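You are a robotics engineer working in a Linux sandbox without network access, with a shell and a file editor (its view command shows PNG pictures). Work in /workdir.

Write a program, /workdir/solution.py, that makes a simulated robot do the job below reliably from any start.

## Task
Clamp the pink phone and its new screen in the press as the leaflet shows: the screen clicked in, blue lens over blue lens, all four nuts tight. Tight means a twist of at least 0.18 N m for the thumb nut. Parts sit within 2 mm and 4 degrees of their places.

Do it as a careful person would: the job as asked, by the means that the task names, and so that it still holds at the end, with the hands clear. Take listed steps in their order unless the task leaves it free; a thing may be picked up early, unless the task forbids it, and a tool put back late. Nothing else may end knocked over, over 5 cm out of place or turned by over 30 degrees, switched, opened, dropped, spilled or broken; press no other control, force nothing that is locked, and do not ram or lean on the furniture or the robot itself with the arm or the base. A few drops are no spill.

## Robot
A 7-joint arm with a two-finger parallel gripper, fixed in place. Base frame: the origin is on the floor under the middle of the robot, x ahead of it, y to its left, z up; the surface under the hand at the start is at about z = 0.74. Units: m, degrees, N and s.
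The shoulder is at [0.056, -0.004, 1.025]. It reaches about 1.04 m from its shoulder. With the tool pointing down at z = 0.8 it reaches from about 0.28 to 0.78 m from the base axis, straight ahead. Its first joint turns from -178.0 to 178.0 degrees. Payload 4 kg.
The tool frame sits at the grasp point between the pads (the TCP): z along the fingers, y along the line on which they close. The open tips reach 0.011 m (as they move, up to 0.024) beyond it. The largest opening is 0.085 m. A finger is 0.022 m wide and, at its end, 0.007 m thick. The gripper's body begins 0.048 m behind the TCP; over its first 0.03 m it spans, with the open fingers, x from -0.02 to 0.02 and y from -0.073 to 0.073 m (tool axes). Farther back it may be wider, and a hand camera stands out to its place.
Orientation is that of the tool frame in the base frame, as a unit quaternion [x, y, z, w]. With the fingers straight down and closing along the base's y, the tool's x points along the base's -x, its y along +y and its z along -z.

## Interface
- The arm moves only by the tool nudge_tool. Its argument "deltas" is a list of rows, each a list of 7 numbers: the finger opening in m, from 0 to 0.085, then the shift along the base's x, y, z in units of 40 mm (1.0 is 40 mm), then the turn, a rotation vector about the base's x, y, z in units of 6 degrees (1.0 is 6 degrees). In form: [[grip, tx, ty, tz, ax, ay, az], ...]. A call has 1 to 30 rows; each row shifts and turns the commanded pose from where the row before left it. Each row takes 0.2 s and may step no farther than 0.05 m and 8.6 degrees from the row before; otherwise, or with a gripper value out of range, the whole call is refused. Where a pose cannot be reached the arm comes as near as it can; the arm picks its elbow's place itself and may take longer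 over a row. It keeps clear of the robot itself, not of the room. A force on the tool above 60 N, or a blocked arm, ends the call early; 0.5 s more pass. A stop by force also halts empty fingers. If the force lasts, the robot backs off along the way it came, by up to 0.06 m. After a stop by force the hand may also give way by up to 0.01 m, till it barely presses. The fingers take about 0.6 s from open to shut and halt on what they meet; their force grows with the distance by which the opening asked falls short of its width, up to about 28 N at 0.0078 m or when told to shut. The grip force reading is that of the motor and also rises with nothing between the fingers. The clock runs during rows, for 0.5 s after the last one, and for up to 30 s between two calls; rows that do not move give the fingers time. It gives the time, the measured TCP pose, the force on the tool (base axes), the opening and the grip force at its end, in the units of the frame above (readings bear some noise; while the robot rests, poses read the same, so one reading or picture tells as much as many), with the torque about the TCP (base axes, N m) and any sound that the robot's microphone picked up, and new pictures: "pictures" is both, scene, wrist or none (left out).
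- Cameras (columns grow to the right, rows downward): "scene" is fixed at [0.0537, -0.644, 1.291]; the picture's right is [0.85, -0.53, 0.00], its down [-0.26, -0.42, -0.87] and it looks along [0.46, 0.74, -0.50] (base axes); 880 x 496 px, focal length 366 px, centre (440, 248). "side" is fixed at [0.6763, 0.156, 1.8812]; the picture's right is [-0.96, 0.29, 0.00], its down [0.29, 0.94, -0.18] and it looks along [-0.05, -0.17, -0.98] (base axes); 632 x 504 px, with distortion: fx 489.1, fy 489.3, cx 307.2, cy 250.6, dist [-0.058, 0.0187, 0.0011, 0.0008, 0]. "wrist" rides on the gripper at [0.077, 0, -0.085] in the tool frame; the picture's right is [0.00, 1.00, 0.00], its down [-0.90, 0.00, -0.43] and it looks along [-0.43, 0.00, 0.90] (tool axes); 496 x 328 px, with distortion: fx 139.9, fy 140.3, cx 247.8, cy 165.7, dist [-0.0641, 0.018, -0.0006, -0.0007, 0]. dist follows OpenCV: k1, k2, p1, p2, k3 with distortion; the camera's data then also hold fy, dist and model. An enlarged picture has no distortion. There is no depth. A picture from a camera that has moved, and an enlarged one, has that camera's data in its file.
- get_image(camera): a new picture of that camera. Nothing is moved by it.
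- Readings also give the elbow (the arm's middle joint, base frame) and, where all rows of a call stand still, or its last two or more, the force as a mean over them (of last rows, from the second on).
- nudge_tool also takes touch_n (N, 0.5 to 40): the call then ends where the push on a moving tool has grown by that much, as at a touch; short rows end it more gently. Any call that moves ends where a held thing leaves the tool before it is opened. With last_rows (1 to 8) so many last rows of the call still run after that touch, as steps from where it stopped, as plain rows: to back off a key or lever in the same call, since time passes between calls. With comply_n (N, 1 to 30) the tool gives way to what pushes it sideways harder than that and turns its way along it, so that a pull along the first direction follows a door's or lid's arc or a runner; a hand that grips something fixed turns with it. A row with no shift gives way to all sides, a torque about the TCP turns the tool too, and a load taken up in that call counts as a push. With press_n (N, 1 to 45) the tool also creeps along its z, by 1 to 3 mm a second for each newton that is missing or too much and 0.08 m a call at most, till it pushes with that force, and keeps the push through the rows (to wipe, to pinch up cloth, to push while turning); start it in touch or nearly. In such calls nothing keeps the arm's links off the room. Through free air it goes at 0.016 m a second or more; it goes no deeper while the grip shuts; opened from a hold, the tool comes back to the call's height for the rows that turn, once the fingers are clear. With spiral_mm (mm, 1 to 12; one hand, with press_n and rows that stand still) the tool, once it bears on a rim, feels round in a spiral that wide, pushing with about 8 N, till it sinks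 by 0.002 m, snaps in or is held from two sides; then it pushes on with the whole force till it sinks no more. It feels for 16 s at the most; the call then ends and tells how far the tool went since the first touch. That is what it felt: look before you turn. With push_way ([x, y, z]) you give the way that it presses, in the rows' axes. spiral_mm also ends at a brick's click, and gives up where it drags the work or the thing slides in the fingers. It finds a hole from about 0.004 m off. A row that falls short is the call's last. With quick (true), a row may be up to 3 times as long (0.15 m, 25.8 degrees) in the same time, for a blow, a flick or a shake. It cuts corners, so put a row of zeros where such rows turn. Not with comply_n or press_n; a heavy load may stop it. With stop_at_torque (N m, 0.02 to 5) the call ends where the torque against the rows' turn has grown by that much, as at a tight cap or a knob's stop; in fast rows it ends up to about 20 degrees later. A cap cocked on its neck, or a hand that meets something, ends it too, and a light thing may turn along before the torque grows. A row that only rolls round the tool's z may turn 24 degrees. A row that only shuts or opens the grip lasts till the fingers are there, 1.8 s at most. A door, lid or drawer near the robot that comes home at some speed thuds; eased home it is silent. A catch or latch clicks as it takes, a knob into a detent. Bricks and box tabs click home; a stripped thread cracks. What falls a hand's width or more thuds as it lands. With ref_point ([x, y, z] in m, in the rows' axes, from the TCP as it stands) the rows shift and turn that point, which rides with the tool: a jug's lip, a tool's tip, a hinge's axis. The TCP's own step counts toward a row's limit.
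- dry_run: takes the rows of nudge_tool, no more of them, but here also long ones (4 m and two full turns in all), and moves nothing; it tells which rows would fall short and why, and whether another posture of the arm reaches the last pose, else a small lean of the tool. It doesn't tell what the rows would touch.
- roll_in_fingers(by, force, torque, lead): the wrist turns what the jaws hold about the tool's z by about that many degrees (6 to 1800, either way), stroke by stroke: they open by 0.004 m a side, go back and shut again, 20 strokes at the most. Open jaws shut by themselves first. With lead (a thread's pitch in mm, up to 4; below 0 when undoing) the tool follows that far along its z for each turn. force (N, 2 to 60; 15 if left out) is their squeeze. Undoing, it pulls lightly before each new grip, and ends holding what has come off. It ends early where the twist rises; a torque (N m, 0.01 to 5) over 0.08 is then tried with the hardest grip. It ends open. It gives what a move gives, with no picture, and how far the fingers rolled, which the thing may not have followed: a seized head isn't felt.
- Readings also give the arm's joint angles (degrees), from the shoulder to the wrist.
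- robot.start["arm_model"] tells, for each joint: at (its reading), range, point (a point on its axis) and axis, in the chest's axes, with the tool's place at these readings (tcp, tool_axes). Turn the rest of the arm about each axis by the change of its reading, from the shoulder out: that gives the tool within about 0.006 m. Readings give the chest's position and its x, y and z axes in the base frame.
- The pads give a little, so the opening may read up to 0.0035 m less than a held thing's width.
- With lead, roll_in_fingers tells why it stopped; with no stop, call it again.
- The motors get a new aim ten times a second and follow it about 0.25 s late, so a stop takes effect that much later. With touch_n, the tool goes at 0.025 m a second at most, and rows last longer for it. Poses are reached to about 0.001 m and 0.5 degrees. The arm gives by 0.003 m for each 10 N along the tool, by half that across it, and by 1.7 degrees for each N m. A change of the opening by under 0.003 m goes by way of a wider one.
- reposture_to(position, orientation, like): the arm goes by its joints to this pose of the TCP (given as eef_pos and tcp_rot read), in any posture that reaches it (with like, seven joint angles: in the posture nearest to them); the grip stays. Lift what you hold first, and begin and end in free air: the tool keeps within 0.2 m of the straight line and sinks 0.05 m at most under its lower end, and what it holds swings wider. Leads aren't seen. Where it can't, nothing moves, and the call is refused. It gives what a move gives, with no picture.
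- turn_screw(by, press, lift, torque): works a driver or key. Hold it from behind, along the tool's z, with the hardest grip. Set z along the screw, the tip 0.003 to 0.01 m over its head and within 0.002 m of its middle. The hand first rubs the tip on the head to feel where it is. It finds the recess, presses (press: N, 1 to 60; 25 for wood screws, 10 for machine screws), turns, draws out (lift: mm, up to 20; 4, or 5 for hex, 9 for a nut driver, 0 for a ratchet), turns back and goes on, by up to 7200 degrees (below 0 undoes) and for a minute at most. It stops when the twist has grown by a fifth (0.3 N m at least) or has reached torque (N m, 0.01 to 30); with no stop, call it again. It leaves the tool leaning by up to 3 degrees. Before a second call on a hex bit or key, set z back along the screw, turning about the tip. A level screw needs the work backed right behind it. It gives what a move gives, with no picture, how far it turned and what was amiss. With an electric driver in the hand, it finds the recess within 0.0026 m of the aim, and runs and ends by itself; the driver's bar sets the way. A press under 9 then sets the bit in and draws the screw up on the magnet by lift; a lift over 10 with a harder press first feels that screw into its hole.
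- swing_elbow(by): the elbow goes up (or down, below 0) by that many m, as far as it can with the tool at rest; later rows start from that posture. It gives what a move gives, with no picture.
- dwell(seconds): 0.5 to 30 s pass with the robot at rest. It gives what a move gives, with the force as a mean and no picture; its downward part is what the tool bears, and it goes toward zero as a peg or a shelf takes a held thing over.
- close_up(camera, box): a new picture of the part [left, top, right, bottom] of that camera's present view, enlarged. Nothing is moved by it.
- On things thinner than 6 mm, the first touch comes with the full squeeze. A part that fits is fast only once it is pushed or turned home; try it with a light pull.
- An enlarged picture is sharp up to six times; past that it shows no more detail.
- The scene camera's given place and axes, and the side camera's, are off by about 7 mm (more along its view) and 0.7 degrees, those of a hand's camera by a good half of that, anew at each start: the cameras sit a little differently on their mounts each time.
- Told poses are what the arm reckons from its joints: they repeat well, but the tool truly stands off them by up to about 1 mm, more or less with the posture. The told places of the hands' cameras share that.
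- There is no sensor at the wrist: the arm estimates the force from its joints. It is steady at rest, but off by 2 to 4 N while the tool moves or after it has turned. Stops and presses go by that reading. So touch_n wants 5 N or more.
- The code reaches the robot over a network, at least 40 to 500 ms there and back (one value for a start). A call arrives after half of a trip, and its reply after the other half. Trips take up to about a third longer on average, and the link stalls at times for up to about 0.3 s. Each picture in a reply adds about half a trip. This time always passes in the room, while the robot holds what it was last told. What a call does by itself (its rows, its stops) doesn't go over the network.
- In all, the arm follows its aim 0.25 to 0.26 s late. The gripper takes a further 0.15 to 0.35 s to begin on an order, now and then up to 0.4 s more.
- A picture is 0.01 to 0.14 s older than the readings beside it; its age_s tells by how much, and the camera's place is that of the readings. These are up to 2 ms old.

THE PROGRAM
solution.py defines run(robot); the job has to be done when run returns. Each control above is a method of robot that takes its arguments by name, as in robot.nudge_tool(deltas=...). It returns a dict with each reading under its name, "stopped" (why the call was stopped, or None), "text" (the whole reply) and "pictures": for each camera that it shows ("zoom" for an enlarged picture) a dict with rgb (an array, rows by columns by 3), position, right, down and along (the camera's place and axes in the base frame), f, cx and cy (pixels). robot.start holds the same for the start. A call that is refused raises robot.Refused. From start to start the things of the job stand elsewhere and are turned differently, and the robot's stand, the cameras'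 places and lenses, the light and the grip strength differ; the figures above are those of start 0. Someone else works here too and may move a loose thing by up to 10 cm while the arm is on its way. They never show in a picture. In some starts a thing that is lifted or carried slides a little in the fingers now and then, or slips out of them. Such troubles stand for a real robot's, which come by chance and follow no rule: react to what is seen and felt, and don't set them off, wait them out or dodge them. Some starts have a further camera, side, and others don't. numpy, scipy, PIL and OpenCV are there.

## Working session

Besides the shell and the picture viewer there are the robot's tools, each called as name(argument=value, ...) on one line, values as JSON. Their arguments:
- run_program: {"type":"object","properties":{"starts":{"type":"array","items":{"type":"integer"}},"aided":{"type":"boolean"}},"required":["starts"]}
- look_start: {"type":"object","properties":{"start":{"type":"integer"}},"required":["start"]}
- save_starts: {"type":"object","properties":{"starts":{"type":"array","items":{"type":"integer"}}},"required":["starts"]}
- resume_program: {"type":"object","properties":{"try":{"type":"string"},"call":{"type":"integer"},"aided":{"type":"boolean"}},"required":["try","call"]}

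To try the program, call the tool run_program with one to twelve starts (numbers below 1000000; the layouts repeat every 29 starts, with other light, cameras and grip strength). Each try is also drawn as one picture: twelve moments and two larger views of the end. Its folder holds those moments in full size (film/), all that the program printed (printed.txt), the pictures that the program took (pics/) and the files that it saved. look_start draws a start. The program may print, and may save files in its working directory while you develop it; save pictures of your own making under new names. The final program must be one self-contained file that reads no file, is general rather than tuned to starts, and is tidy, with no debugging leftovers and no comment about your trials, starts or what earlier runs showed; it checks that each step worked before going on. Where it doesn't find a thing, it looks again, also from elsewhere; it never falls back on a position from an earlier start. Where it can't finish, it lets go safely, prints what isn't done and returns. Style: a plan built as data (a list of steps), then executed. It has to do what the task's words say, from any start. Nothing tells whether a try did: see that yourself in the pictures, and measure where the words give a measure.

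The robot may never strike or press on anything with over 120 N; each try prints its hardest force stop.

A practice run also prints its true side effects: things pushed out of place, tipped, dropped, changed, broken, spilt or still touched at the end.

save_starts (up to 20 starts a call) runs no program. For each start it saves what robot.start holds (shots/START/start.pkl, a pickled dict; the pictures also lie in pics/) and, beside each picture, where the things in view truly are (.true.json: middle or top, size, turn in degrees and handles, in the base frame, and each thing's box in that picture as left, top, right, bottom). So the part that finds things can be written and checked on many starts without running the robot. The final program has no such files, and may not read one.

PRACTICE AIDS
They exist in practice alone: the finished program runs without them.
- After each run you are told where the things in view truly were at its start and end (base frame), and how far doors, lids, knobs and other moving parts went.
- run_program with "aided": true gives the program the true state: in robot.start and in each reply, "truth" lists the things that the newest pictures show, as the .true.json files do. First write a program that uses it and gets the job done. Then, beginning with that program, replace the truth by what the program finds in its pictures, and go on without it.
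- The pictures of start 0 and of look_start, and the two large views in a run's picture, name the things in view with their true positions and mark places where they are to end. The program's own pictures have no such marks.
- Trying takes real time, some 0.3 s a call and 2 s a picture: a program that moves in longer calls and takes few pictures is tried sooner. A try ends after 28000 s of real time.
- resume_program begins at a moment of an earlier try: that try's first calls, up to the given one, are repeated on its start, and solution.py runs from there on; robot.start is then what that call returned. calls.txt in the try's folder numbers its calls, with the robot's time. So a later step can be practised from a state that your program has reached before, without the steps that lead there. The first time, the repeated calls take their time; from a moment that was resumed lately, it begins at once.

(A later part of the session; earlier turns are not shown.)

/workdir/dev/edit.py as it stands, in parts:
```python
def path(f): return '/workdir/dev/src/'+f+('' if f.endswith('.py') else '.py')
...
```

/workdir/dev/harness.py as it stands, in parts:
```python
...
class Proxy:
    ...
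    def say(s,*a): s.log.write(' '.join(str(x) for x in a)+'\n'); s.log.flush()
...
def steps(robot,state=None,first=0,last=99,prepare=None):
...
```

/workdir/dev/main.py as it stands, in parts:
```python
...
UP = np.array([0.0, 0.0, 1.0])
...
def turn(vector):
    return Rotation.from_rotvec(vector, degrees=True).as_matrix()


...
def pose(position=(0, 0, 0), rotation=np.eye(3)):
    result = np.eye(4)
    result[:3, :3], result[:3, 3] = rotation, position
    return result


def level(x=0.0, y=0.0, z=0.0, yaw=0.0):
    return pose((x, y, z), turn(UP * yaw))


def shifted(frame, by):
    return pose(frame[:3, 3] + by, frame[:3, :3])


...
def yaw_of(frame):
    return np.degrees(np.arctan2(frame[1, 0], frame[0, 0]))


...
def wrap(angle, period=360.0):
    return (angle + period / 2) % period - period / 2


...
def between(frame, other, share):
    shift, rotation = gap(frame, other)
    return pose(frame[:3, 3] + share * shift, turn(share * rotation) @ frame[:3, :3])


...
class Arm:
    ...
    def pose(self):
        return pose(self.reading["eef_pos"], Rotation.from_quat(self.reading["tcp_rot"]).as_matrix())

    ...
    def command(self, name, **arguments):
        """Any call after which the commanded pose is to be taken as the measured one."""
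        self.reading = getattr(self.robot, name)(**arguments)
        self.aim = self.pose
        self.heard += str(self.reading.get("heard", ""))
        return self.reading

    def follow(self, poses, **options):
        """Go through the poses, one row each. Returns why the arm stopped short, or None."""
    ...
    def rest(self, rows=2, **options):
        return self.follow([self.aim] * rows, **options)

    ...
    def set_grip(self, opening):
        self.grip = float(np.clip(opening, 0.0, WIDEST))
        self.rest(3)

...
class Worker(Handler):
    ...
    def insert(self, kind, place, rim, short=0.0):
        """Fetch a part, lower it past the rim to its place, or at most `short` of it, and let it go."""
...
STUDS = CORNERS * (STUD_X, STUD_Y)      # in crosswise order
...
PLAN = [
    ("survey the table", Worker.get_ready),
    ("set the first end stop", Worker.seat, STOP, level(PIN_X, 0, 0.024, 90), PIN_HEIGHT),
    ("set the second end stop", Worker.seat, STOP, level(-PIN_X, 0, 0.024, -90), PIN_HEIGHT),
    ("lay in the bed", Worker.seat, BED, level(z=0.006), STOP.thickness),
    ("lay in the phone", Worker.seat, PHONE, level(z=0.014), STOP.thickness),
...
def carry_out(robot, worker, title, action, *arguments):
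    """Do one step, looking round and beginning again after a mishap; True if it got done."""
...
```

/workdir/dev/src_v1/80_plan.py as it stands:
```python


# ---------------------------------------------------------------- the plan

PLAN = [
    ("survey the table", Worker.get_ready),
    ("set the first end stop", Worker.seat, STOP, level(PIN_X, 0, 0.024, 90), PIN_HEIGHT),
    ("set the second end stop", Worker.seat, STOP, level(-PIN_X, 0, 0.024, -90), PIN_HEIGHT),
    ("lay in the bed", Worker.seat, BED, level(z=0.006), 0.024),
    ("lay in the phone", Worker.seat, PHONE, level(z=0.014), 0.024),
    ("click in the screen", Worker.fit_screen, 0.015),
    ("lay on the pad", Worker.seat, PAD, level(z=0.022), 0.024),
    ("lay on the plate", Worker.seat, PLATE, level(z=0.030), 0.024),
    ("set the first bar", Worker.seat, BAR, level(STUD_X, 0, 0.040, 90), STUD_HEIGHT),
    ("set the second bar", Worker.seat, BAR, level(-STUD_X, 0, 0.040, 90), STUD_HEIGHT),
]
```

```bash
cd /workdir; cat dev/src/75_build.py dev/src/80_plan.py dev/harness.py; cat solution.py; cat dev/dev_solution.py dev/edit.py dev/build.sh
```

```text
# ---------------------------------------------------------------- the steps of the job

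class Worker(Handler):
    """Each step raises Trouble unless it is seen or felt to have worked, and may then be begun again."""

    def get_ready(self):
        """Find the press, calibrate the camera on it, feel its height, and find the leaflet and the parts."""
        arm, bench, camera = self.arm, self.bench, self.camera
        tools = self.lookouts()
        arm.grip = WIDEST
        arm.command("reposture_to", position=tools[0][:3, 3].tolist(),
                    orientation=Rotation.from_matrix(tools[0][:3, :3]).as_quat().tolist(),
                    like=[arm.bearing(tools[0][:3, 3]), 35, 0, 60, 0, 80, 90])
        views = self.survey(tools)
        top = TABLE_HEIGHT + PRESS.thickness
        seen = max((sighting for view in views for sighting in find([view], PRESS, [top], 1, 0.01, 0.5)),
                   key=lambda sighting: sighting.quality, default=None)
        if not seen or seen.quality < 0.4:
            raise Trouble("the press is not seen")
        press = level(*seen.pose[:2, 3], top, wrap(yaw_of(seen.pose) + 90, 180) - 90)
        close = []
        for x, y, height, heading in ((0.05, -0.06, 0.16, 180), (0.03, 0.02, 0.11, 180), (0.06, -0.06, 0.11, 90),
                                      (-0.06, -0.06, 0.13, 90), (-0.05, -0.06, 0.16, 0), (-0.03, 0.02, 0.11, 0)):
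            arm.sweep(press @ level(x, y, height, heading) @ FINGERS_DOWN)
            arm.rest(1)
            close.append(camera.look_at(carry(press, PRESS.points), 0.025))
        press = calibrate(camera, close, press)
        arm.line(press @ level(z=0.1) @ FINGERS_DOWN)
        press = shifted(press, UP * self.feel_top(press, 0.01))
        arm.lift(0.05)
        bench.press = calibrate(camera, close, press)
        bench.map_table(views)
        bench.find_leaflet(views)
        bench.take_stock(views)

    def recover(self):
        """After a mishap, empty the hand and see where everything is now."""
        if self.bench.leaflet is None:
            self.arm.lift(max(0.0, TABLE_HEIGHT + 0.2 - self.arm.aim[2, 3]))
        else:
            self.free_hand()
            self.look_round()

    # -- building up the stack

    def line_up(self, place, rise):
        """Hold the part that high above its place in the press; returns the tool's pose with the part home."""
        expect(self.arm.line(shifted(self.bench.press @ place @ inverse(self.in_hand), UP * rise), 0.01))
        self.check_hold()
        return self.look_in_hand() @ place @ inverse(self.in_hand)

    def insert(self, kind, place, rim, short=0.0):
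        """Fetch a part, lower it past the rim to its place, or at most `short` of it, and let it go."""
        arm, press = self.arm, self.bench.press
        turns = [0.0] if kind.lens else np.arange(0.0, 360.0, kind.period)
        place = inverse(press) @ self.fetch(kind, [press @ place @ level(yaw=yaw) for yaw in turns])
        part, bottom = self.held, place[2, 3] - kind.thickness
        over, enough = STUD_HEIGHT + 0.02 - bottom, short + min(0.003, (rim - bottom) / 2)
        self.travel(shifted(press @ place @ inverse(self.in_hand), UP * over))
        self.line_up(place, over)
        for attempt in range(6):
            home = self.line_up(place, rim - bottom + 0.005)
            arm.settle(shifted(home, UP * (rim - bottom + 0.0018)), 0.0 if kind is NUT else kind.radius)
            arm.lower(home[2, 3] - 0.004)
            self.check_hold()
            if attempt and arm.pose[2, 3] - home[2, 3] > enough:
                arm.rest(2, press_n=12, spiral_mm=3)
                self.check_hold()
            if arm.pose[2, 3] - home[2, 3] <= enough:
                self.let_go()
                return part
            arm.lift(home[2, 3] + rim - bottom + 0.01 - arm.pose[2, 3], 0.003)
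            arm.aim = arm.pose
        raise Trouble(f"the {kind.name} does not go into its place")

    def hover(self, part, target):
        """Hold the open hand over a place in the press, and return what lies about there."""
        grip, _ = self.upright_way(part, shifted(target, UP * 0.05), [target]) or (None, None)
        if grip is None:
            raise Trouble("the hand cannot get over the press")
        self.arm.grip = grip.opening
        self.travel(shifted(target @ grip.hold, UP * 0.04))

    def seen_at(self, part, target):
        seen = self.inspect(part, 0.004, 0.002, 1.0)
        return seen.outline * seen.looks > 0.3 and seen.stray(target) < 0.004

    def seat(self, kind, place, rim):
        """Put a part in its place, unless it has fallen there."""
        bench = self.bench
        target, depth = bench.press @ place, rim - place[2, 3] + kind.thickness
        part = next((part for part in bench.loose if part.kind is kind and part.stray(target) < 0.008), None)
        if part:
            self.hover(part, target)
        if not (part and self.seen_at(part, target) and self.feel_top(target) < min(0.002, depth / 3)):
            part = self.insert(kind, place, rim)
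            if not self.seen_at(part, target) or (depth < 0.004 and self.feel_top(target) > depth / 3):
                raise Trouble(f"the {kind.name} does not sit in its place")
        part.pose = target
        bench.loose.remove(part)
        bench.seated.append(part)

    def coax(self, part, target):
        """Slide a part to its place under two finger tips and push it down; returns how high it then stands."""
        arm, spread = self.arm, 0.025
        top = level(*part.pose[:2, 3], part.pose[2, 3] + tip_reach(spread), yaw_of(arm.aim)) @ FINGERS_DOWN
        slide = level(*target[:2, 3], 0, yaw_of(target)) @ inverse(level(*part.pose[:2, 3], 0, yaw_of(part.pose)))
        arm.set_grip(spread)
        expect(arm.line(shifted(top, UP * 0.006), 0.005, touch_n=10))
        arm.lower(target[2, 3] + tip_reach(spread) - 0.005)
        arm.lift(-0.002)
        goal = (slide @ arm.pose)[:3, 3]
        arm.line(slide @ arm.aim, 0.0005)
        for _ in range(4):
            behind = (goal - arm.pose[:3, 3]) * (1, 1, 0)
            if np.linalg.norm(behind) > 0.0003:
                arm.line(shifted(arm.aim, behind), 0.0005)
        arm.lift(-0.008, 0.001)
        height = arm.pose[2, 3] - tip_reach(spread) - target[2, 3]
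        arm.lift(0.012, 0.002)
        arm.grip = 0.07
        arm.lift(0.033, 0.005)
        arm.aim = arm.pose
        return height

    def fit_screen(self, height):
        """Lay the screen on the phone, lens over lens, and press it till it clicks."""
        arm, bench = self.arm, self.bench
        phone = bench.seated[-1]
        screen = next((part for part in bench.loose if part.kind is SCREEN and part.stray(phone.pose) < 0.02), None)
        if screen:
            self.hover(screen, phone.pose)
        else:
            self.hover(phone, phone.pose)
            seen = self.inspect(phone, 0.002, 0.0003, 0.1)
            if seen.stray(phone.pose) > 0.004:
                raise Trouble("the phone does not lie as it should")
            phone.pose, arm.heard = seen.pose, ""
        target = level(*phone.pose[:2, 3], bench.press[2, 3] + height, yaw_of(phone.pose))
        screen = screen or self.insert(SCREEN, inverse(bench.press) @ target, 0.024, 0.004)
        for _ in range(8):
            seen = self.inspect(screen, 0.004, 0.002, 1.0)
            if seen.quality < 0.3 or seen.stray(target) > 0.02:
                raise Trouble("the screen does not lie on the phone, lens over lens")
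            screen.pose = seen.pose
            if self.coax(screen, target) < 0.001 and "snap" in arm.heard:
                bench.loose.remove(screen)
                bench.seated.append(screen)
                return
        raise Trouble("the screen does not click in")

    # -- clamping

    def screw(self, place, torque):
        """Turn the nut on a stud down to its place, till the twist has risen to the torque."""
        arm, bench = self.arm, self.bench
        target = bench.press @ place
        nut = min((part for part in bench.seated if part.kind is NUT), key=lambda part: part.stray(target))
        grip = min(upright_grips(NUT), key=lambda grip: abs(arm.split(target @ grip.hold)[1]))
        for _ in range(10):
            tool = level(*target[:2, 3], nut.pose[2, 3], yaw_of(target)) @ grip.hold
            arm.grip = grip.opening
            self.travel(shifted(tool, UP * 0.02))
            if arm.lower(tool[2, 3], 0.003, 10) or arm.settle(tool, 0.0, 0.0008):
                raise Trouble("the fingers met something on their way to the nut")
            reading = arm.command("roll_in_fingers", by=720, lead=THREAD_PITCH * 1000, torque=torque)
            arm.grip = grip.opening
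            arm.lift(0.03)
            arm.aim = arm.pose
            height = self.feel_top(target, 0.008)
            nut.pose = shifted(target, UP * height)
            if "twist" in (reading["stopped"] or "") and height < 0.001:
                return
        raise Trouble("the nut does not come tight")

    def withdraw(self):
        self.arm.grip = WIDEST
        self.travel(self.lookouts()[2])


# ---------------------------------------------------------------- the plan

STUDS = CORNERS * (STUD_X, STUD_Y)      # in crosswise order
NUT_SET, NUT_DOWN = 0.0605, 0.054       # the top of a nut where its thread begins, and on the bar
SNUG, TIGHT = 0.06, 0.3                 # N m

# A place is the pose of a part's top face in the press; after it comes the height of the rim to be passed.
PLAN = [
    ("survey the table", Worker.get_ready),
    ("set the first end stop", Worker.seat, STOP, level(PIN_X, 0, 0.024, 90), PIN_HEIGHT),
    ("set the second end stop", Worker.seat, STOP, level(-PIN_X, 0, 0.024, -90), PIN_HEIGHT),
    ("lay in the bed", Worker.seat, BED, level(z=0.006), STOP.thickness),
    ("lay in the phone", Worker.seat, PHONE, level(z=0.014), STOP.thickness),
    ("click in the screen", Worker.fit_screen, 0.015),
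    ("lay on the pad", Worker.seat, PAD, level(z=0.022), STOP.thickness),
    ("lay on the plate", Worker.seat, PLATE, level(z=0.030), STOP.thickness),
    ("set the first bar", Worker.seat, BAR, level(STUD_X, 0, 0.040, 90), STUD_HEIGHT),
    ("set the second bar", Worker.seat, BAR, level(-STUD_X, 0, 0.040, 90), STUD_HEIGHT),
    *((f"set nut {number} on its stud", Worker.seat, NUT, level(*stud, NUT_SET), STUD_HEIGHT)
      for number, stud in enumerate(STUDS, 1)),
    *((f"{verb} nut {number}", Worker.screw, level(*stud, NUT_DOWN), torque)
      for verb, torque in (("run down", SNUG), ("tighten", TIGHT)) for number, stud in enumerate(STUDS, 1)),
    ("take the hand away", Worker.withdraw),
]
ATTEMPTS = 6


def carry_out(robot, worker, title, action, *arguments):
    """Do one step, looking round and beginning again after a mishap; True if it got done."""
    for attempt in range(ATTEMPTS):
        try:
            if attempt:
                worker.recover()
            action(worker, *arguments)
            return True
        except (Trouble, robot.Refused) as trouble:
            print(f"{title}: {trouble}")
    return False


def run(robot):
    worker = Worker(robot)
    for number, step in enumerate(PLAN):
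        if not carry_out(robot, worker, *step):
            carry_out(robot, worker, "let go", Worker.recover)
            print("Not done:", "; ".join(title for title, *_ in PLAN[number:]))
            return
    print("The phone and its screen are clamped in the press.")
"""dev only: logging, state saving and resuming"""
import sys,pickle,time,traceback,copy,builtins
import numpy as np
import main
from main import *
np.set_printoptions(suppress=True,linewidth=200)
KINDS={k.name:k for k in [PRESS,LEAFLET,*KIT]}
TRUE={'end stop':'end stop','silicone bed':'silicone bed','phone':'pink phone body','screen':'white phone screen','pressing pad':'pressing pad','pressure plate':'pressure plate','cross bar':'cross bar','thumb nut':'thumb nut'}
def mm(v): return np.round(np.asarray(v)*1e3,1)
class Proxy:
    def __init__(s,robot,base=0): s.r=robot; s.start=robot.start; s.Refused=robot.Refused; s.n=base; s.log=open('trace.txt','w'); s.last=robot.start; s.truth=None; s.hook=None
    def say(s,*a): s.log.write(' '.join(str(x) for x in a)+'\n'); s.log.flush()
    def __getattr__(s,name):
        f=getattr(s.r,name)
        def call(**k):
            if s.hook: s.hook(name,k)
            r=f(**k); s.n+=1
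            if r.get('truth'): s.truth=r['truth']
            a={x:(len(y) if x=='deltas' else y) for x,y in k.items() if x not in ('position','orientation','like','camera')}
            if 'eef_pos' in r:
                s.last=r
                extra={x:y for x,y in r.items() if x not in ('time_s','eef_pos','tcp_rot','contact_force','torque','grip_width','gripper_force','joint angles','elbow','chest position','chest axes','text','pictures','stopped','truth','mean force') and not x.startswith('joints allow') and not x.startswith('stopped in')}
                a=' '.join(f'{x[:5]}={y}' for x,y in a.items())
                st=(r['stopped'] or '').replace('the force on the tool changed by as much as was asked','TOUCH').replace('stopped in ','')[:50].split('; the comm')[0]
                s.say(f"{s.n} {name[:5]} {a} t={r['time_s']} p={r['eef_pos']} F={r['contact_force']} w={r['grip_width']} j={np.round(r['joint angles']).astype(int).tolist()} {st} {extra or ''}".replace(', ',','))
            else: s.say(s.n,name,a.get('box',''))
            return r
        return call
class Cam: pass
def strip(view):
    v=copy.copy(view); v.camera=Cam(); v.camera.error=view.camera.error.copy(); v.camera.mount=view.camera.mount; v.rgb=v.rgb.astype(np.uint8); return v
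def dump_bench(b):
    d=dict(vars(b)); 
    for k in ('loose','seated','lost'): d[k]=[(p.kind.name,p.pose.copy(),p.fit,p.looks) for p in d[k]]
    return d
def load_bench(d):
    b=Bench(); vars(b).update(d)
    for k in ('loose','seated','lost'): setattr(b,k,[Sighting(KINDS[n],P,f,l) for n,P,f,l in d.get(k,[])])
    return b
def brief(x):
    if isinstance(x,Kind): return x.name
    if isinstance(x,Sighting): return f'<{x.kind.name} {mm(x.pose[:3,3])} yaw {yaw_of(x.pose):.1f} tilt {tilt_of(x.pose):.1f} q {x.fit:.2f}*{x.looks:.2f}>'
    if isinstance(x,Grip): return f'<grip h{x.heading:.0f} l{x.lean} t{x.twist} a{x.along}>'
    if isinstance(x,np.ndarray) and x.shape==(4,4): return f'[{mm(x[:3,3])} {yaw_of(x):.1f}]'
    if isinstance(x,float): return f'{x:.4f}'
    if isinstance(x,(bool,np.bool_,int,type(None),str)): return str(x)
    return '.'
def true_of(px,s):
    ts=px.truth if isinstance(px.truth,list) else (px.truth or {}).get('things',[])
    ts=[t for t in ts if t['name']==TRUE.get(s.kind.name)]
    if not ts: return ''
    c=carry(s.pose,[0,s.kind.outline[:,1].max()/2+s.kind.outline[:,1].min()/2,-s.kind.thickness/2]); t=min(ts,key=lambda t:np.linalg.norm(t['centre']-c))
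    return f"true-seen={mm(t['centre']-c)} tilt {t['tilt']}"
def setup(robot,state=None):
    st=pickle.load(open(state,'rb')) if state else None
    if st:
        for k in ('arm_model',): robot.start[k]=st['start'][k]
        robot.start['pictures']=dict(robot.start.get('pictures') or {}); robot.start['pictures']['wrist']=st['start']['pictures']['wrist']
    px=Proxy(robot,st['calls'] if st else 0); w=Worker(px)
    w.first=st['start'] if st else {k:robot.start[k] for k in ('arm_model','pictures')}
    if st:
        w.camera.error,w.camera.mount=st['error'],st['mount']; w.bench=load_bench(st['bench']); w.arm.grip=st['grip']
    orig=main.measure; w.records=[]
    def measure(views,kind,guess,spans,leeway,screen=None):
        r=orig(views,kind,guess,spans,leeway,screen)
        f=sys._getframe(1); who=f.f_code.co_name
        while who.startswith('<'): f=f.f_back; who=f.f_code.co_name
        if who not in ('find','calibrate','take_stock','hunt') and sys._getframe(2).f_code.co_name!='take_stock':
            d=inverse(guess)@r.pose
            px.say(f"   m{len(w.records):03d} {who} {kind.name} fit={r.fit:.2f} all={r.outline:.2f} looks={r.looks:.2f} d={mm(d[:3,3])} r={np.round(turn_of(d),1)} {true_of(px,r)}")
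            pickle.dump(dict(views=[strip(v) for v in views],kind=kind.name,guess=guess,spans=spans,leeway=leeway,pose=r.pose,bench=dump_bench(w.bench)|dict(bare=None,cells=None),call=px.n,truth=px.truth),open(f'm{len(w.records):03d}.pkl','wb'))
            w.records.append(0)
        return r
    main.measure=measure
    def wrap_method(cls,name):
        f=getattr(cls,name)
        def g(self,*a,**k):
            px.say(f' > {name}',*map(brief,a)); r=f(self,*a,**k)
            if r is not None: px.say(f' < {name}',brief(r))
            return r
        setattr(cls,name,g)
    for name in ('pick','put_aside','feel_top','coax','recover','let_go','seen_at','line_up','study','tip_over'):
        if hasattr(Worker,name): wrap_method(Worker,name)
    ts=Bench.take_stock; w.stocks=0
    def take_stock(self,views,*a):
        pickle.dump(dict(views=[strip(v) for v in views],bench=dump_bench(self),call=px.n,truth=px.truth,args=a),open(f'stock{w.stocks}.pkl','wb')); w.stocks+=1
        t=time.process_time(); ts(self,views,*a)
        px.say(f'   stock{w.stocks-1} cpu {time.process_time()-t:.0f} missing',[k.name for k,c in self.missing().items() if c])
        for p in self.loose: px.say('    ',brief(p))
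    Bench.take_stock=take_stock
    return w,px
def save(w,px,name):
    pickle.dump(dict(start=w.first,calls=px.n,error=w.camera.error,mount=w.camera.mount,bench=dump_bench(w.bench),aim=w.arm.aim,grip=w.arm.grip),open(f'state_{name}.pkl','wb'))
def steps(robot,state=None,first=0,last=99,prepare=None):
    w,px=setup(robot,state); t0=time.time()
    if prepare: prepare(w,px)
    def log(*a): px.say('!!',*a); builtins.print(f'@{px.n}',str(a[0])[:130])
    main.print=log
    for i,step in enumerate(PLAN):
        if not first<=i<=last: continue
        px.say(f'== {i} {step[0]}')
        if not carry_out(px,w,*step): print('FAILED at',i); break
        save(w,px,i+1)
    else: print('DONE')
    print(f'real {time.time()-t0:.0f}s cpu {time.process_time():.0f}s')
    return w,px
def scene(w,px,at=None,r=35):
    at=w.bench.press[:3,3]+UP*0.02 if at is None else at
    sc=w.first['pictures']['scene']; p=carry(inverse(camera_pose(sc)),at); u,v=p[:2]/p[2]*sc['f']+(sc['cx'],sc['cy'])
    px.close_up(camera='scene',box=[int(u-r),int(v-r*0.6),int(u+r),int(v+r*0.55)])
def news(r):
    std=('time_s','eef_pos','tcp_rot','contact_force','torque','grip_width','gripper_force','joint angles','elbow','chest','joints allow','mean force')
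    return [l for l in r['text'].split('\n') if not l.startswith(std)]
def which(robot):
    import glob
    p=np.array(robot.start['pictures']['scene']['position'])
    for f in glob.glob('/workdir/shots/*/start.pkl'):
        if np.allclose(pickle.load(open(f,'rb'))['pictures']['scene']['position'],p,atol=1e-5): return int(f.split('/')[-2])
    return -1
import sys
sys.path.insert(0,'/workdir/dev')
from harness import *
def over(w,px,k):
    arm,bench=w.arm,w.bench
    target=bench.press@level(*STUDS[k],NUT_DOWN)
    nut=min((p for p in bench.seated if p.kind is NUT),key=lambda p:p.stray(target))
    grip=upright_grips(NUT)[0]
    tool=level(*target[:2,3],nut.pose[2,3],arm.bearing(target[:3,3])+60)@grip.hold
    arm.grip=grip.opening
    w.travel(shifted(tool,UP*0.018))
    if arm.lower(tool[2,3],0.003,10) or arm.settle(tool,0.0,0.0008): px.say('!! met something')
    return nut,target,grip
def leave(w,grip):
    arm=w.arm; arm.lift(0.02); arm.aim=arm.pose
def rundown(w,px,k,total):
    arm=w.arm; nut,target,grip=over(w,px,k); done=0
    for _ in range(8):
        r=arm.command('roll_in_fingers',by=min(720,total-done),lead=1.0,torque=0.08); done+=r['fingers rolled']
        px.say(f"   ROLL {k} {r['fingers rolled']} {r['stopped']} {arm.heard}"); arm.heard=''
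        if total-done<6: break
        arm.set_grip(grip.opening)
        tool=level(*target[:2,3],target[2,3]+0.0052-done/360e3,arm.bearing(target[:3,3])+60)@grip.hold
        arm.sweep(tool); arm.settle(tool,0.0,0.0008)
    arm.set_grip(grip.opening); leave(w,grip)
    nut.pose=shifted(target,UP*(0.0052-done/360e3)); return done
def twist(w,px,k,by):
    arm=w.arm; nut,target,grip=over(w,px,k); h=[arm.heard]; arm.heard=''
    T=lambda: arm.reading['torque'][2]
    ta=T(); arm.set_grip(0.0); t0=T(); y0=yaw_of(arm.pose); h.append(arm.heard); arm.heard=''; wd=arm.opening
    goal=shifted(pose(arm.aim[:3,3],turn(-UP*by)@arm.aim[:3,:3]),-UP*by/360e3)
    n=int(np.ceil(by/3)); st=arm.follow([between(arm.aim,goal,(i+1)/n) for i in range(n)]); t1=T(); arm.rest(2); t1b=T(); y1=yaw_of(arm.pose); F=arm.reading['contact_force']
    h.append(arm.heard); arm.heard=''; wd1=arm.opening
    arm.set_grip(grip.opening); t2=T(); y2=yaw_of(arm.pose); h.append(arm.heard); arm.heard=''
    leave(w,grip); nut.pose=shifted(nut.pose,-UP*by/360e3)
    px.say(f"   TW {k} {by} h={mm(nut.pose[2,3]-target[2,3])} T {ta:.2f} {t0:.2f} {t1:.2f} {t1b:.2f} {t2:.2f} net {t1b-t2:.3f} yaw {wrap(y0-y1):.1f} {wrap(y1-y2):.2f} w {wd*1e3:.1f} {wd1*1e3:.1f} F {F} {st or ''} {'|'.join(h)}")
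    return t1b-t2
def run(robot):
    n=which(robot)
    w,px=steps(robot,last=13)
    if sum(p.kind is NUT for p in w.bench.seated)<4: return
    px.say('== nuts, heard so far',w.arm.heard); w.arm.heard=''
    step={2:20,3:30,7:45,10:20,12:30,14:60,5:90,6:15}.get(n,30)
    for k in range(4): rundown(w,px,k,1620)
    todo=[0,1,2,3]; net={}
    for rnd in range(int(720/step)):
        for k in list(todo):
            net[k]=twist(w,px,k,step)
        if min(abs(v) for v in net.values())>0.36 or max(abs(v) for v in net.values())>0.6: break
    for k in range(4):
        nut,target,grip=over(w,px,k)
        r=w.arm.command('roll_in_fingers',by=30,lead=1.0,torque=0.2); px.say(f"   ROLL {k} {r['fingers rolled']} {r['stopped']} {w.arm.heard}"); w.arm.heard=''
        w.arm.set_grip(grip.opening); leave(w,grip)
    w.withdraw(); w.arm.command('dwell',seconds=5); px.say('END',w.arm.heard); scene(w,px,r=45)
import sys
sys.path.insert(0,'/workdir/dev')
from harness import *
def run(robot):
    w,px=steps(robot)
    scene(w,px,r=45)
def path(f): return '/workdir/dev/src/'+f+('' if f.endswith('.py') else '.py')
def sub(f,a,b):
    f=path(f); s=open(f).read(); assert s.count(a)==1,(f,a,s.count(a)); open(f,'w').write(s.replace(a,b))
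def swap(f,start,end,new):
    f=path(f); s=open(f).read(); a=s.index(start); b=s.index(end,a) if end else len(s); open(f,'w').write(s[:a]+new+s[b:])
#!/bin/sh
cd /workdir/dev && cat src/*.py > main.py && python3 -m py_compile main.py
```

View /workdir/start0/pics/000_scene.png

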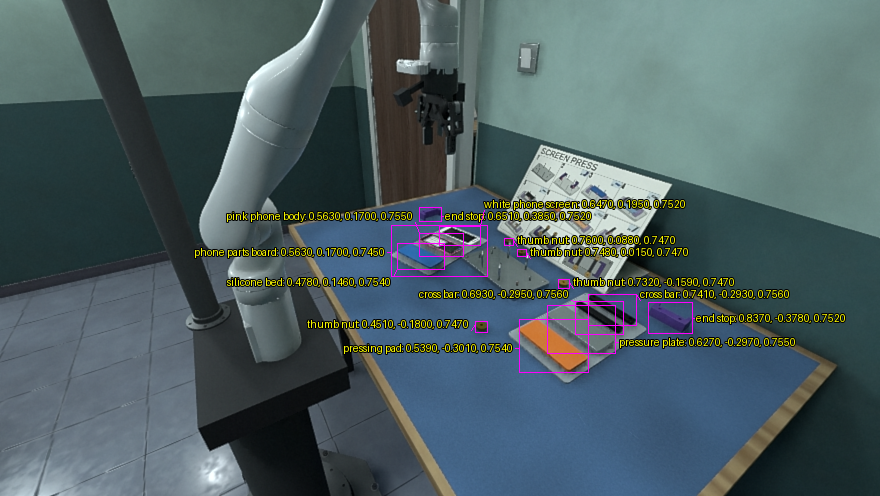

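```bash
cd /workdir; cp solution.py dev/exp_nut023.py; cat > solution.py <<'EOF'
import sys
sys.path.insert(0,'/workdir/dev')
from harness import *
from exp_nut023 import over,leave,rundown
def T(arm,n=4):
    v=[]
    for _ in range(n): arm.rest(1); v.append(arm.reading['torque'][2])
    return np.mean(v)
def spin(arm,by,**k):
    goal=shifted(pose(arm.aim[:3,3],turn(-UP*by)@arm.aim[:3,:3]),-UP*by/360e3)
    n=int(np.ceil(abs(by)/3)); return arm.follow([between(arm.aim,goal,(i+1)/n) for i in range(n)],**k)
def curve(w,px,steps,label):
    arm=w.arm; nut,target,grip=over(w,px,0); t0=T(arm); arm.set_grip(0.0); y0=yaw_of(arm.pose); out=[f'grip {T(arm)-t0:.2f} gf {arm.reading["gripper_force"]}']
    for by in steps:
        spin(arm,by); out.append(f'{wrap(y0-yaw_of(arm.pose)):.0f}:{arm.reading["torque"][2]-t0:.2f}/{T(arm,2)-t0:.2f}/{arm.opening*1e3:.1f}')
    arm.set_grip(grip.opening); out.append(f'open {T(arm)-t0:.2f}'); leave(w,grip)
    px.say('   CURVE',label,*out,arm.heard); arm.heard=''
def roll(w,px,**k):
    nut,target,grip=over(w,px,0)
    r=w.arm.command('roll_in_fingers',lead=1.0,**k); px.say(f"   ROLL {k} {r['fingers rolled']} {r['stopped']} {w.arm.heard}"); w.arm.heard=''
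    w.arm.set_grip(grip.opening); leave(w,grip)
def run(robot):
    w,px=steps(robot,last=0)
    carry_out(px,w,*PLAN[10])
    rundown(w,px,0,2000)
    nut=w.bench.seated[-1]; nut.pose=w.bench.press@level(*STUDS[0],0.0527)
    roll(w,px,by=500,torque=0.25)
    curve(w,px,[-2]*8+[-5,-5],'loosen after .25')
    curve(w,px,[5]*4+[3]*12+[6]*4,'tighten own')
    curve(w,px,[-2]*10+[-5,-5],'loosen after own')
    roll(w,px,by=200,torque=0.4)
    curve(w,px,[-2]*10+[-5,-5],'loosen after .4')
    roll(w,px,by=200,torque=3,force=60)
    roll(w,px,by=200,torque=3,force=60)
    curve(w,px,[-2]*10+[-5,-5],'loosen after max')
EOF
```

```text
(no output)
```

run_program(starts=[2,3,7])

```text
start 2: the program ran to its end; ended at 647 s after 426 calls; force stops 0; side effects: none; picture: runs/024_start2/film.png
truly, at the start (base frame, m): end stop middle [0.386, -0.019, 0.752], turned 19.0 degrees; end stop middle [0.767, 0.48, 0.752], turned 119.0 degrees; silicone bed middle [0.475, 0.424, 0.754], turned -90.0 degrees; pink phone body middle [0.563, 0.423, 0.755], turned -90.0 degrees; pressing pad middle [0.548, -0.087, 0.754], turned -95.0 degrees; pressure plate middle [0.636, -0.095, 0.755], turned -95.0 degrees; cross bar middle [0.701, -0.101, 0.756], turned -95.0 degrees; cross bar middle [0.749, -0.105, 0.756], turned -95.0 degrees; white phone screen middle [0.651, 0.423, 0.752], turned -90.0 degrees; thumb nut middle [0.555, 0.206, 0.747], turned 125.0 degrees; thumb nut middle [0.405, 0.129, 0.747], turned 162.0 degrees; thumb nut middle [0.753, 0.141, 0.747], turned -50.0 degrees; thumb nut middle [0.461, 0.211, 0.747], turned 96.0 degrees; phone parts board middle [0.563, 0.423, 0.745], turned -90.0 degrees
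truly, at the end (base frame, m): end stop middle [0.386, -0.019, 0.752], turned 19.0 degrees; end stop middle [0.767, 0.48, 0.752], turned 119.0 degrees; silicone bed middle [0.475, 0.424, 0.754], turned -90.0 degrees; pink phone body middle [0.563, 0.423, 0.755], turned -90.0 degrees; pressing pad middle [0.548, -0.087, 0.754], turned -95.0 degrees; pressure plate middle [0.636, -0.095, 0.755], turned -95.0 degrees; cross bar middle [0.701, -0.101, 0.756], turned -95.0 degrees; cross bar middle [0.749, -0.105, 0.756], turned -95.0 degrees; white phone screen middle [0.651, 0.423, 0.752], turned -90.0 degrees; thumb nut middle [0.555, 0.206, 0.747], turned 125.0 degrees; thumb nut middle [0.687, 0.134, 0.8], turned 167.0 degrees; thumb nut middle [0.753, 0.141, 0.747], turned -50.0 degrees; thumb nut middle [0.461, 0.211, 0.747], turned 96.0 degrees; screen press leaflet middle [0.889, 0.17, 0.873], turned -90.0 degrees; press parts board middle [0.636, -0.095, 0.745], turned -95.0 degrees; phone parts board middle [0.563, 0.423, 0.745], turned -90.0 degrees
DONE
real 92s cpu 30s

start 3: the program ran to its end; ended at 717 s after 424 calls; force stops 0; side effects: none; picture: runs/024_start3/film.png
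truly, at the start (base frame, m): end stop middle [0.541, -0.467, 0.752], turned -5.0 degrees; end stop middle [0.904, 0.267, 0.752], turned 155.0 degrees; silicone bed middle [0.542, 0.193, 0.754], turned -91.0 degrees; pink phone body middle [0.63, 0.191, 0.755], turned -91.0 degrees; pressing pad middle [0.514, -0.279, 0.754], turned -92.0 degrees; pressure plate middle [0.602, -0.283, 0.755], turned -92.0 degrees; cross bar middle [0.668, -0.285, 0.756], turned -92.0 degrees; cross bar middle [0.716, -0.287, 0.756], turned -92.0 degrees; white phone screen middle [0.718, 0.189, 0.752], turned -91.0 degrees; thumb nut middle [0.461, -0.125, 0.747], turned -109.0 degrees; thumb nut middle [0.727, -0.148, 0.747], turned 108.0 degrees; thumb nut middle [0.446, 0.204, 0.747], turned -177.0 degrees; thumb nut middle [0.523, -0.068, 0.747], turned 131.0 degrees; phone parts board middle [0.63, 0.191, 0.745], turned -91.0 degrees
truly, at the end (base frame, m): end stop middle [0.541, -0.467, 0.752], turned -5.0 degrees; end stop middle [0.904, 0.267, 0.752], turned 155.0 degrees; silicone bed middle [0.542, 0.193, 0.754], turned -91.0 degrees; pink phone body middle [0.63, 0.191, 0.755], turned -91.0 degrees; pressing pad middle [0.514, -0.279, 0.754], turned -92.0 degrees; pressure plate middle [0.602, -0.283, 0.755], turned -92.0 degrees; cross bar middle [0.668, -0.285, 0.756], turned -92.0 degrees; cross bar middle [0.716, -0.287, 0.756], turned -92.0 degrees; white phone screen middle [0.718, 0.189, 0.752], turned -91.0 degrees; thumb nut middle [0.687, -0.066, 0.8], turned -82.0 degrees; thumb nut middle [0.727, -0.148, 0.747], turned 108.0 degrees; thumb nut middle [0.446, 0.204, 0.747], turned -177.0 degrees; thumb nut middle [0.523, -0.068, 0.747], turned 131.0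 degrees; screen press leaflet middle [0.887, -0.048, 0.873], turned -90.0 degrees; press parts board middle [0.602, -0.283, 0.745], turned -92.0 degrees; phone parts board middle [0.63, 0.191, 0.745], turned -91.0 degrees
DONE
real 98s cpu 29s

start 7: the program ran to its end; ended at 675 s after 424 calls; force stops 0; side effects: none; picture: runs/024_start7/film.png
truly, at the start (base frame, m): end stop middle [0.782, -0.198, 0.752], turned 178.0 degrees; end stop middle [0.713, 0.57, 0.752], turned 2.0 degrees; silicone bed middle [0.497, 0.405, 0.754], turned -93.0 degrees; pink phone body middle [0.585, 0.4, 0.755], turned -93.0 degrees; pressing pad middle [0.484, -0.085, 0.754], turned -91.0 degrees; pressure plate middle [0.572, -0.087, 0.755], turned -91.0 degrees; cross bar middle [0.638, -0.088, 0.756], turned -91.0 degrees; cross bar middle [0.686, -0.089, 0.756], turned -91.0 degrees; white phone screen middle [0.673, 0.396, 0.752], turned -93.0 degrees; thumb nut middle [0.396, 0.085, 0.747], turned -74.0 degrees; thumb nut middle [0.519, 0.169, 0.747], turned -49.0 degrees; thumb nut middle [0.743, 0.25, 0.747], turned -103.0 degrees; thumb nut middle [0.716, 0.039, 0.747], turned -142.0 degrees; press parts board middle [0.572, -0.087, 0.745], turned -91.0 degrees
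truly, at the end (base frame, m): end stop middle [0.782, -0.198, 0.752], turned 178.0 degrees; end stop middle [0.713, 0.57, 0.752], turned 2.0 degrees; silicone bed middle [0.497, 0.405, 0.754], turned -93.0 degrees; pink phone body middle [0.585, 0.4, 0.755], turned -93.0 degrees; pressing pad middle [0.484, -0.085, 0.754], turned -91.0 degrees; pressure plate middle [0.572, -0.087, 0.755], turned -91.0 degrees; cross bar middle [0.638, -0.088, 0.756], turned -91.0 degrees; cross bar middle [0.686, -0.089, 0.756], turned -91.0 degrees; white phone screen middle [0.673, 0.396, 0.752], turned -93.0 degrees; thumb nut middle [0.687, 0.134, 0.8], turned -101.0 degrees; thumb nut middle [0.519, 0.169, 0.747], turned -49.0 degrees; thumb nut middle [0.743, 0.25, 0.747], turned -103.0 degrees; thumb nut middle [0.716, 0.039, 0.747], turned -142.0 degrees; screen press leaflet middle [0.88, 0.168, 0.873], turned -91.0 degrees; press parts board middle [0.572, -0.087, 0.745], turned -91.0 degrees; phone parts board middle [0.585, 0.4, 0.745], turned -93.0 degrees
DONE
real 93s cpu 29s
```

```bash
cd /workdir; for s in 2 3 7; do echo start $s; grep -E "CURVE|ROLL|!!" runs/024_start$s/trace.txt | cut -c1-520; done
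```

```text
start 2
   ROLL 0 720.0 None 
   ROLL 0 720.0 None 
   ROLL 0 560.0 None 
   ROLL {'by': 500, 'torque': 0.25} 145.0 the twist at the wrist rose to the torque asked for 
   CURVE loosen after .25 grip -0.18 gf 30.6 -2:-0.38/-0.37/24.4 -4:-0.45/-0.41/24.4 -6:-0.38/-0.37/24.4 -8:-0.39/-0.38/24.4 -10:-0.34/-0.34/24.4 -12:-0.30/-0.29/24.4 -14:-0.27/-0.26/24.4 -16:-0.30/-0.33/24.4 -21:-0.30/-0.29/24.4 -26:-0.24/-0.23/24.4 open -0.08 
   CURVE tighten own grip -0.05 gf 30.6 5:-0.06/-0.09/26.0 10:-0.05/-0.07/26.0 15:0.06/0.06/26.0 19:0.18/0.17/26.0 23:0.19/0.18/26.0 26:0.08/0.06/25.5 29:0.09/0.08/25.5 32:-0.08/-0.09/25.2 35:-0.05/-0.07/25.2 38:-0.11/-0.12/24.7 41:0.01/-0.02/23.9 44:0.07/0.09/23.9 46:0.21/0.18/23.9 49:0.13/0.06/23.9 52:0.36/0.35/24.4 55:0.32/0.33/24.7 61:0.28/0.25/25.2 67:0.19/0.16/25.5 74:0.07/0.05/26.0 80:-0.01/-0.02/25.5 open -0.16 
   CURVE loosen after own grip -0.09 gf 30.6 -2:-0.23/-0.21/24.4 -4:-0.21/-0.21/24.4 -6:-0.17/-0.14/24.4 -8:-0.19/-0.20/24.4 -10:-0.23/-0.20/24.4 -12:-0.24/-0.28/24.4 -14:-0.35/-0.34/24.4 -16:-0.29/-0.30/24.4 -18:-0.33/-0.30/24.4 -20:-0.12/-0.14/24.4 -25:-0.10/-0.08/24.4 -30:0.05/0.03/24.4 open 0.05 
   ROLL {'by': 200, 'torque': 0.4} 76.0 the twist at the wrist rose to the torque asked for 
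   CURVE loosen after .4 grip -0.12 gf 30.7 -1:-0.21/-0.20/24.7 -4:-0.20/-0.17/24.7 -6:-0.23/-0.22/24.7 -8:-0.18/-0.17/24.7 -10:-0.22/-0.21/24.7 -12:-0.20/-0.17/24.7 -14:-0.15/-0.14/24.7 -16:-0.09/-0.09/24.7 -18:-0.14/-0.11/24.4 -20:-0.17/-0.16/24.4 -25:-0.18/-0.22/24.4 -30:-0.06/-0.08/24.4 open 0.00 
   ROLL {'by': 200, 'torque': 3, 'force': 60} 200.0 None 
   ROLL {'by': 200, 'torque': 3, 'force': 60} 200.0 None 
   CURVE loosen after max grip -0.13 gf 30.8 -2:-0.36/-0.36/24.7 -3:-0.29/-0.28/24.7 -6:-0.36/-0.36/24.7 -8:-0.20/-0.20/24.7 -10:-0.21/-0.21/24.7 -12:-0.20/-0.20/24.7 -14:-0.14/-0.11/24.7 -16:-0.13/-0.13/24.7 -18:-0.10/-0.09/24.7 -20:-0.11/-0.07/24.7 -25:0.06/0.04/24.4 -30:0.05/0.02/24.4 open 0.05 
start 3
   ROLL 0 720.0 None 
   ROLL 0 720.0 None 
   ROLL 0 560.0 None 
   ROLL {'by': 500, 'torque': 0.25} 164.0 the twist at the wrist rose to the torque asked for 
   CURVE loosen after .25 grip -0.03 gf 22.5 -2:-0.28/-0.25/25.3 -3:-0.23/-0.27/25.3 -5:-0.32/-0.32/25.3 -7:-0.29/-0.26/25.3 -10:-0.22/-0.16/25.3 -11:-0.19/-0.17/25.3 -14:-0.15/-0.12/25.3 -16:-0.20/-0.20/25.3 -21:-0.17/-0.20/25.3 -26:-0.12/-0.10/25.3 open -0.03 
   CURVE tighten own grip 0.06 gf 22.9 5:0.14/0.12/25.5 10:0.22/0.21/25.5 14:0.26/0.24/25.5 20:0.27/0.23/25.5 23:0.29/0.22/26.0 26:0.14/0.08/26.0 29:0.11/0.13/25.5 32:0.16/0.09/25.5 35:0.04/0.05/25.5 38:0.07/0.05/25.3 41:0.02/-0.02/24.8 44:0.05/-0.01/24.5 47:0.26/0.27/24.0 50:0.18/0.17/24.0 53:0.19/0.15/24.0 55:0.48/0.39/24.0 61:0.34/0.28/25.3 67:0.23/0.19/25.5 74:0.14/0.11/26.0 80:0.07/0.02/25.5 open -0.06 
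   CURVE loosen after own grip -0.06 gf 22.8 -2:-0.16/-0.13/25.3 -4:-0.22/-0.20/25.3 -6:-0.17/-0.12/25.3 -8:-0.23/-0.18/25.3 -10:-0.18/-0.15/25.3 -12:-0.12/-0.14/25.3 -14:-0.15/-0.13/25.3 -16:-0.16/-0.16/25.3 -18:-0.10/-0.09/25.3 -20:-0.06/-0.06/25.3 -25:-0.07/-0.06/25.3 -30:-0.04/-0.07/25.3 open -0.02 
   ROLL {'by': 200, 'torque': 0.4} 200.0 None 
   CURVE loosen after .4 grip -0.10 gf 22.9 -2:-0.28/-0.25/25.3 -4:-0.33/-0.30/25.3 -5:-0.37/-0.30/25.3 -8:-0.32/-0.24/25.3 -10:-0.24/-0.24/25.3 -12:-0.24/-0.22/25.3 -14:-0.25/-0.21/25.3 -16:-0.21/-0.19/25.3 -18:-0.22/-0.21/25.3 -20:-0.18/-0.16/25.3 -25:-0.11/-0.08/25.3 -30:0.01/0.01/25.3 open 0.06 
   ROLL {'by': 200, 'torque': 3, 'force': 60} 200.0 None 
   ROLL {'by': 200, 'torque': 3, 'force': 60} 200.0 None 
   CURVE loosen after max grip -0.04 gf 23.1 -2:-0.15/-0.14/25.3 -3:-0.15/-0.14/25.3 -6:-0.09/-0.08/25.3 -7:-0.14/-0.12/25.3 -10:-0.05/-0.04/25.3 -12:-0.12/-0.14/25.3 -13:-0.10/-0.09/25.3 -16:-0.02/0.01/25.3 -18:0.02/0.04/25.3 -20:0.04/0.04/25.3 -25:0.10/0.08/25.3 -30:0.21/0.21/25.3 open 0.25 
start 7
   ROLL 0 720.0 None 
   ROLL 0 720.0 None 
   ROLL 0 560.0 None 
   ROLL {'by': 500, 'torque': 0.25} 157.0 the twist at the wrist rose to the torque asked for 
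   CURVE loosen after .25 grip -0.01 gf 37.7 -2:-0.12/-0.11/25.6 -4:-0.14/-0.11/25.6 -6:-0.02/0.02/25.2 -8:-0.02/0.03/25.2 -10:0.08/0.11/24.8 -12:0.12/0.18/24.4 -14:0.12/0.11/24.4 -16:-0.01/-0.00/23.9 -20:-0.17/-0.09/23.9 -25:-0.11/-0.08/23.9 open 0.14 
   CURVE tighten own grip -0.01 gf 37.6 5:0.10/0.09/25.6 10:-0.03/-0.04/25.2 15:-0.26/-0.27/24.8 20:0.14/0.07/23.9 23:0.19/0.15/23.9 26:0.13/0.10/23.9 29:0.13/0.08/23.9 31:0.45/0.42/24.4 34:0.36/0.33/24.8 38:0.35/0.37/25.2 41:0.45/0.35/25.6 44:0.40/0.33/25.6 47:0.39/0.31/25.6 50:0.30/0.21/26.0 53:0.24/0.15/26.0 56:0.16/0.09/25.6 62:0.01/-0.01/25.2 68:-0.01/-0.05/24.8 74:0.42/0.39/23.9 80:0.52/0.39/24.8 open 0.02 
   CURVE loosen after own grip -0.01 gf 38.0 -1:-0.11/-0.12/25.6 -4:-0.07/-0.05/25.6 -6:-0.00/0.02/25.2 -8:0.04/0.07/25.2 -10:0.12/0.13/24.8 -12:0.11/0.12/24.4 -14:0.03/0.02/24.4 -15:-0.11/-0.09/23.9 -17:-0.29/-0.25/23.9 -19:-0.31/-0.28/23.9 -24:-0.34/-0.27/23.9 -29:-0.21/-0.19/23.9 open -0.10 
   ROLL {'by': 200, 'torque': 0.4} 21.0 the twist at the wrist rose to the torque asked for 
   CURVE loosen after .4 grip -0.01 gf 37.8 -2:-0.16/-0.14/25.6 -4:-0.12/-0.09/25.6 -6:-0.06/-0.04/25.2 -8:-0.00/-0.01/25.2 -10:-0.05/-0.04/24.8 -12:0.06/0.06/24.4 -14:-0.06/-0.08/24.4 -16:-0.20/-0.15/23.9 -17:-0.31/-0.26/23.9 -20:-0.33/-0.30/23.9 -24:-0.41/-0.39/23.9 -30:-0.32/-0.31/23.9 open -0.18 
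   ROLL {'by': 200, 'torque': 3, 'force': 60} 200.0 None 
   ROLL {'by': 200, 'torque': 3, 'force': 60} 200.0 None 
   CURVE loosen after max grip 0.05 gf 38.0 -1:-0.04/0.01/25.6 -3:0.03/0.04/25.6 -6:0.12/0.15/25.2 -8:0.15/0.17/25.2 -10:0.26/0.26/24.8 -12:0.34/0.34/24.4 -14:0.24/0.26/24.4 -15:0.06/0.03/23.9 -17:-0.08/-0.07/23.9 -19:-0.11/-0.02/23.9 -24:0.02/0.05/23.9 -29:0.09/0.11/23.9 open 0.24 
```

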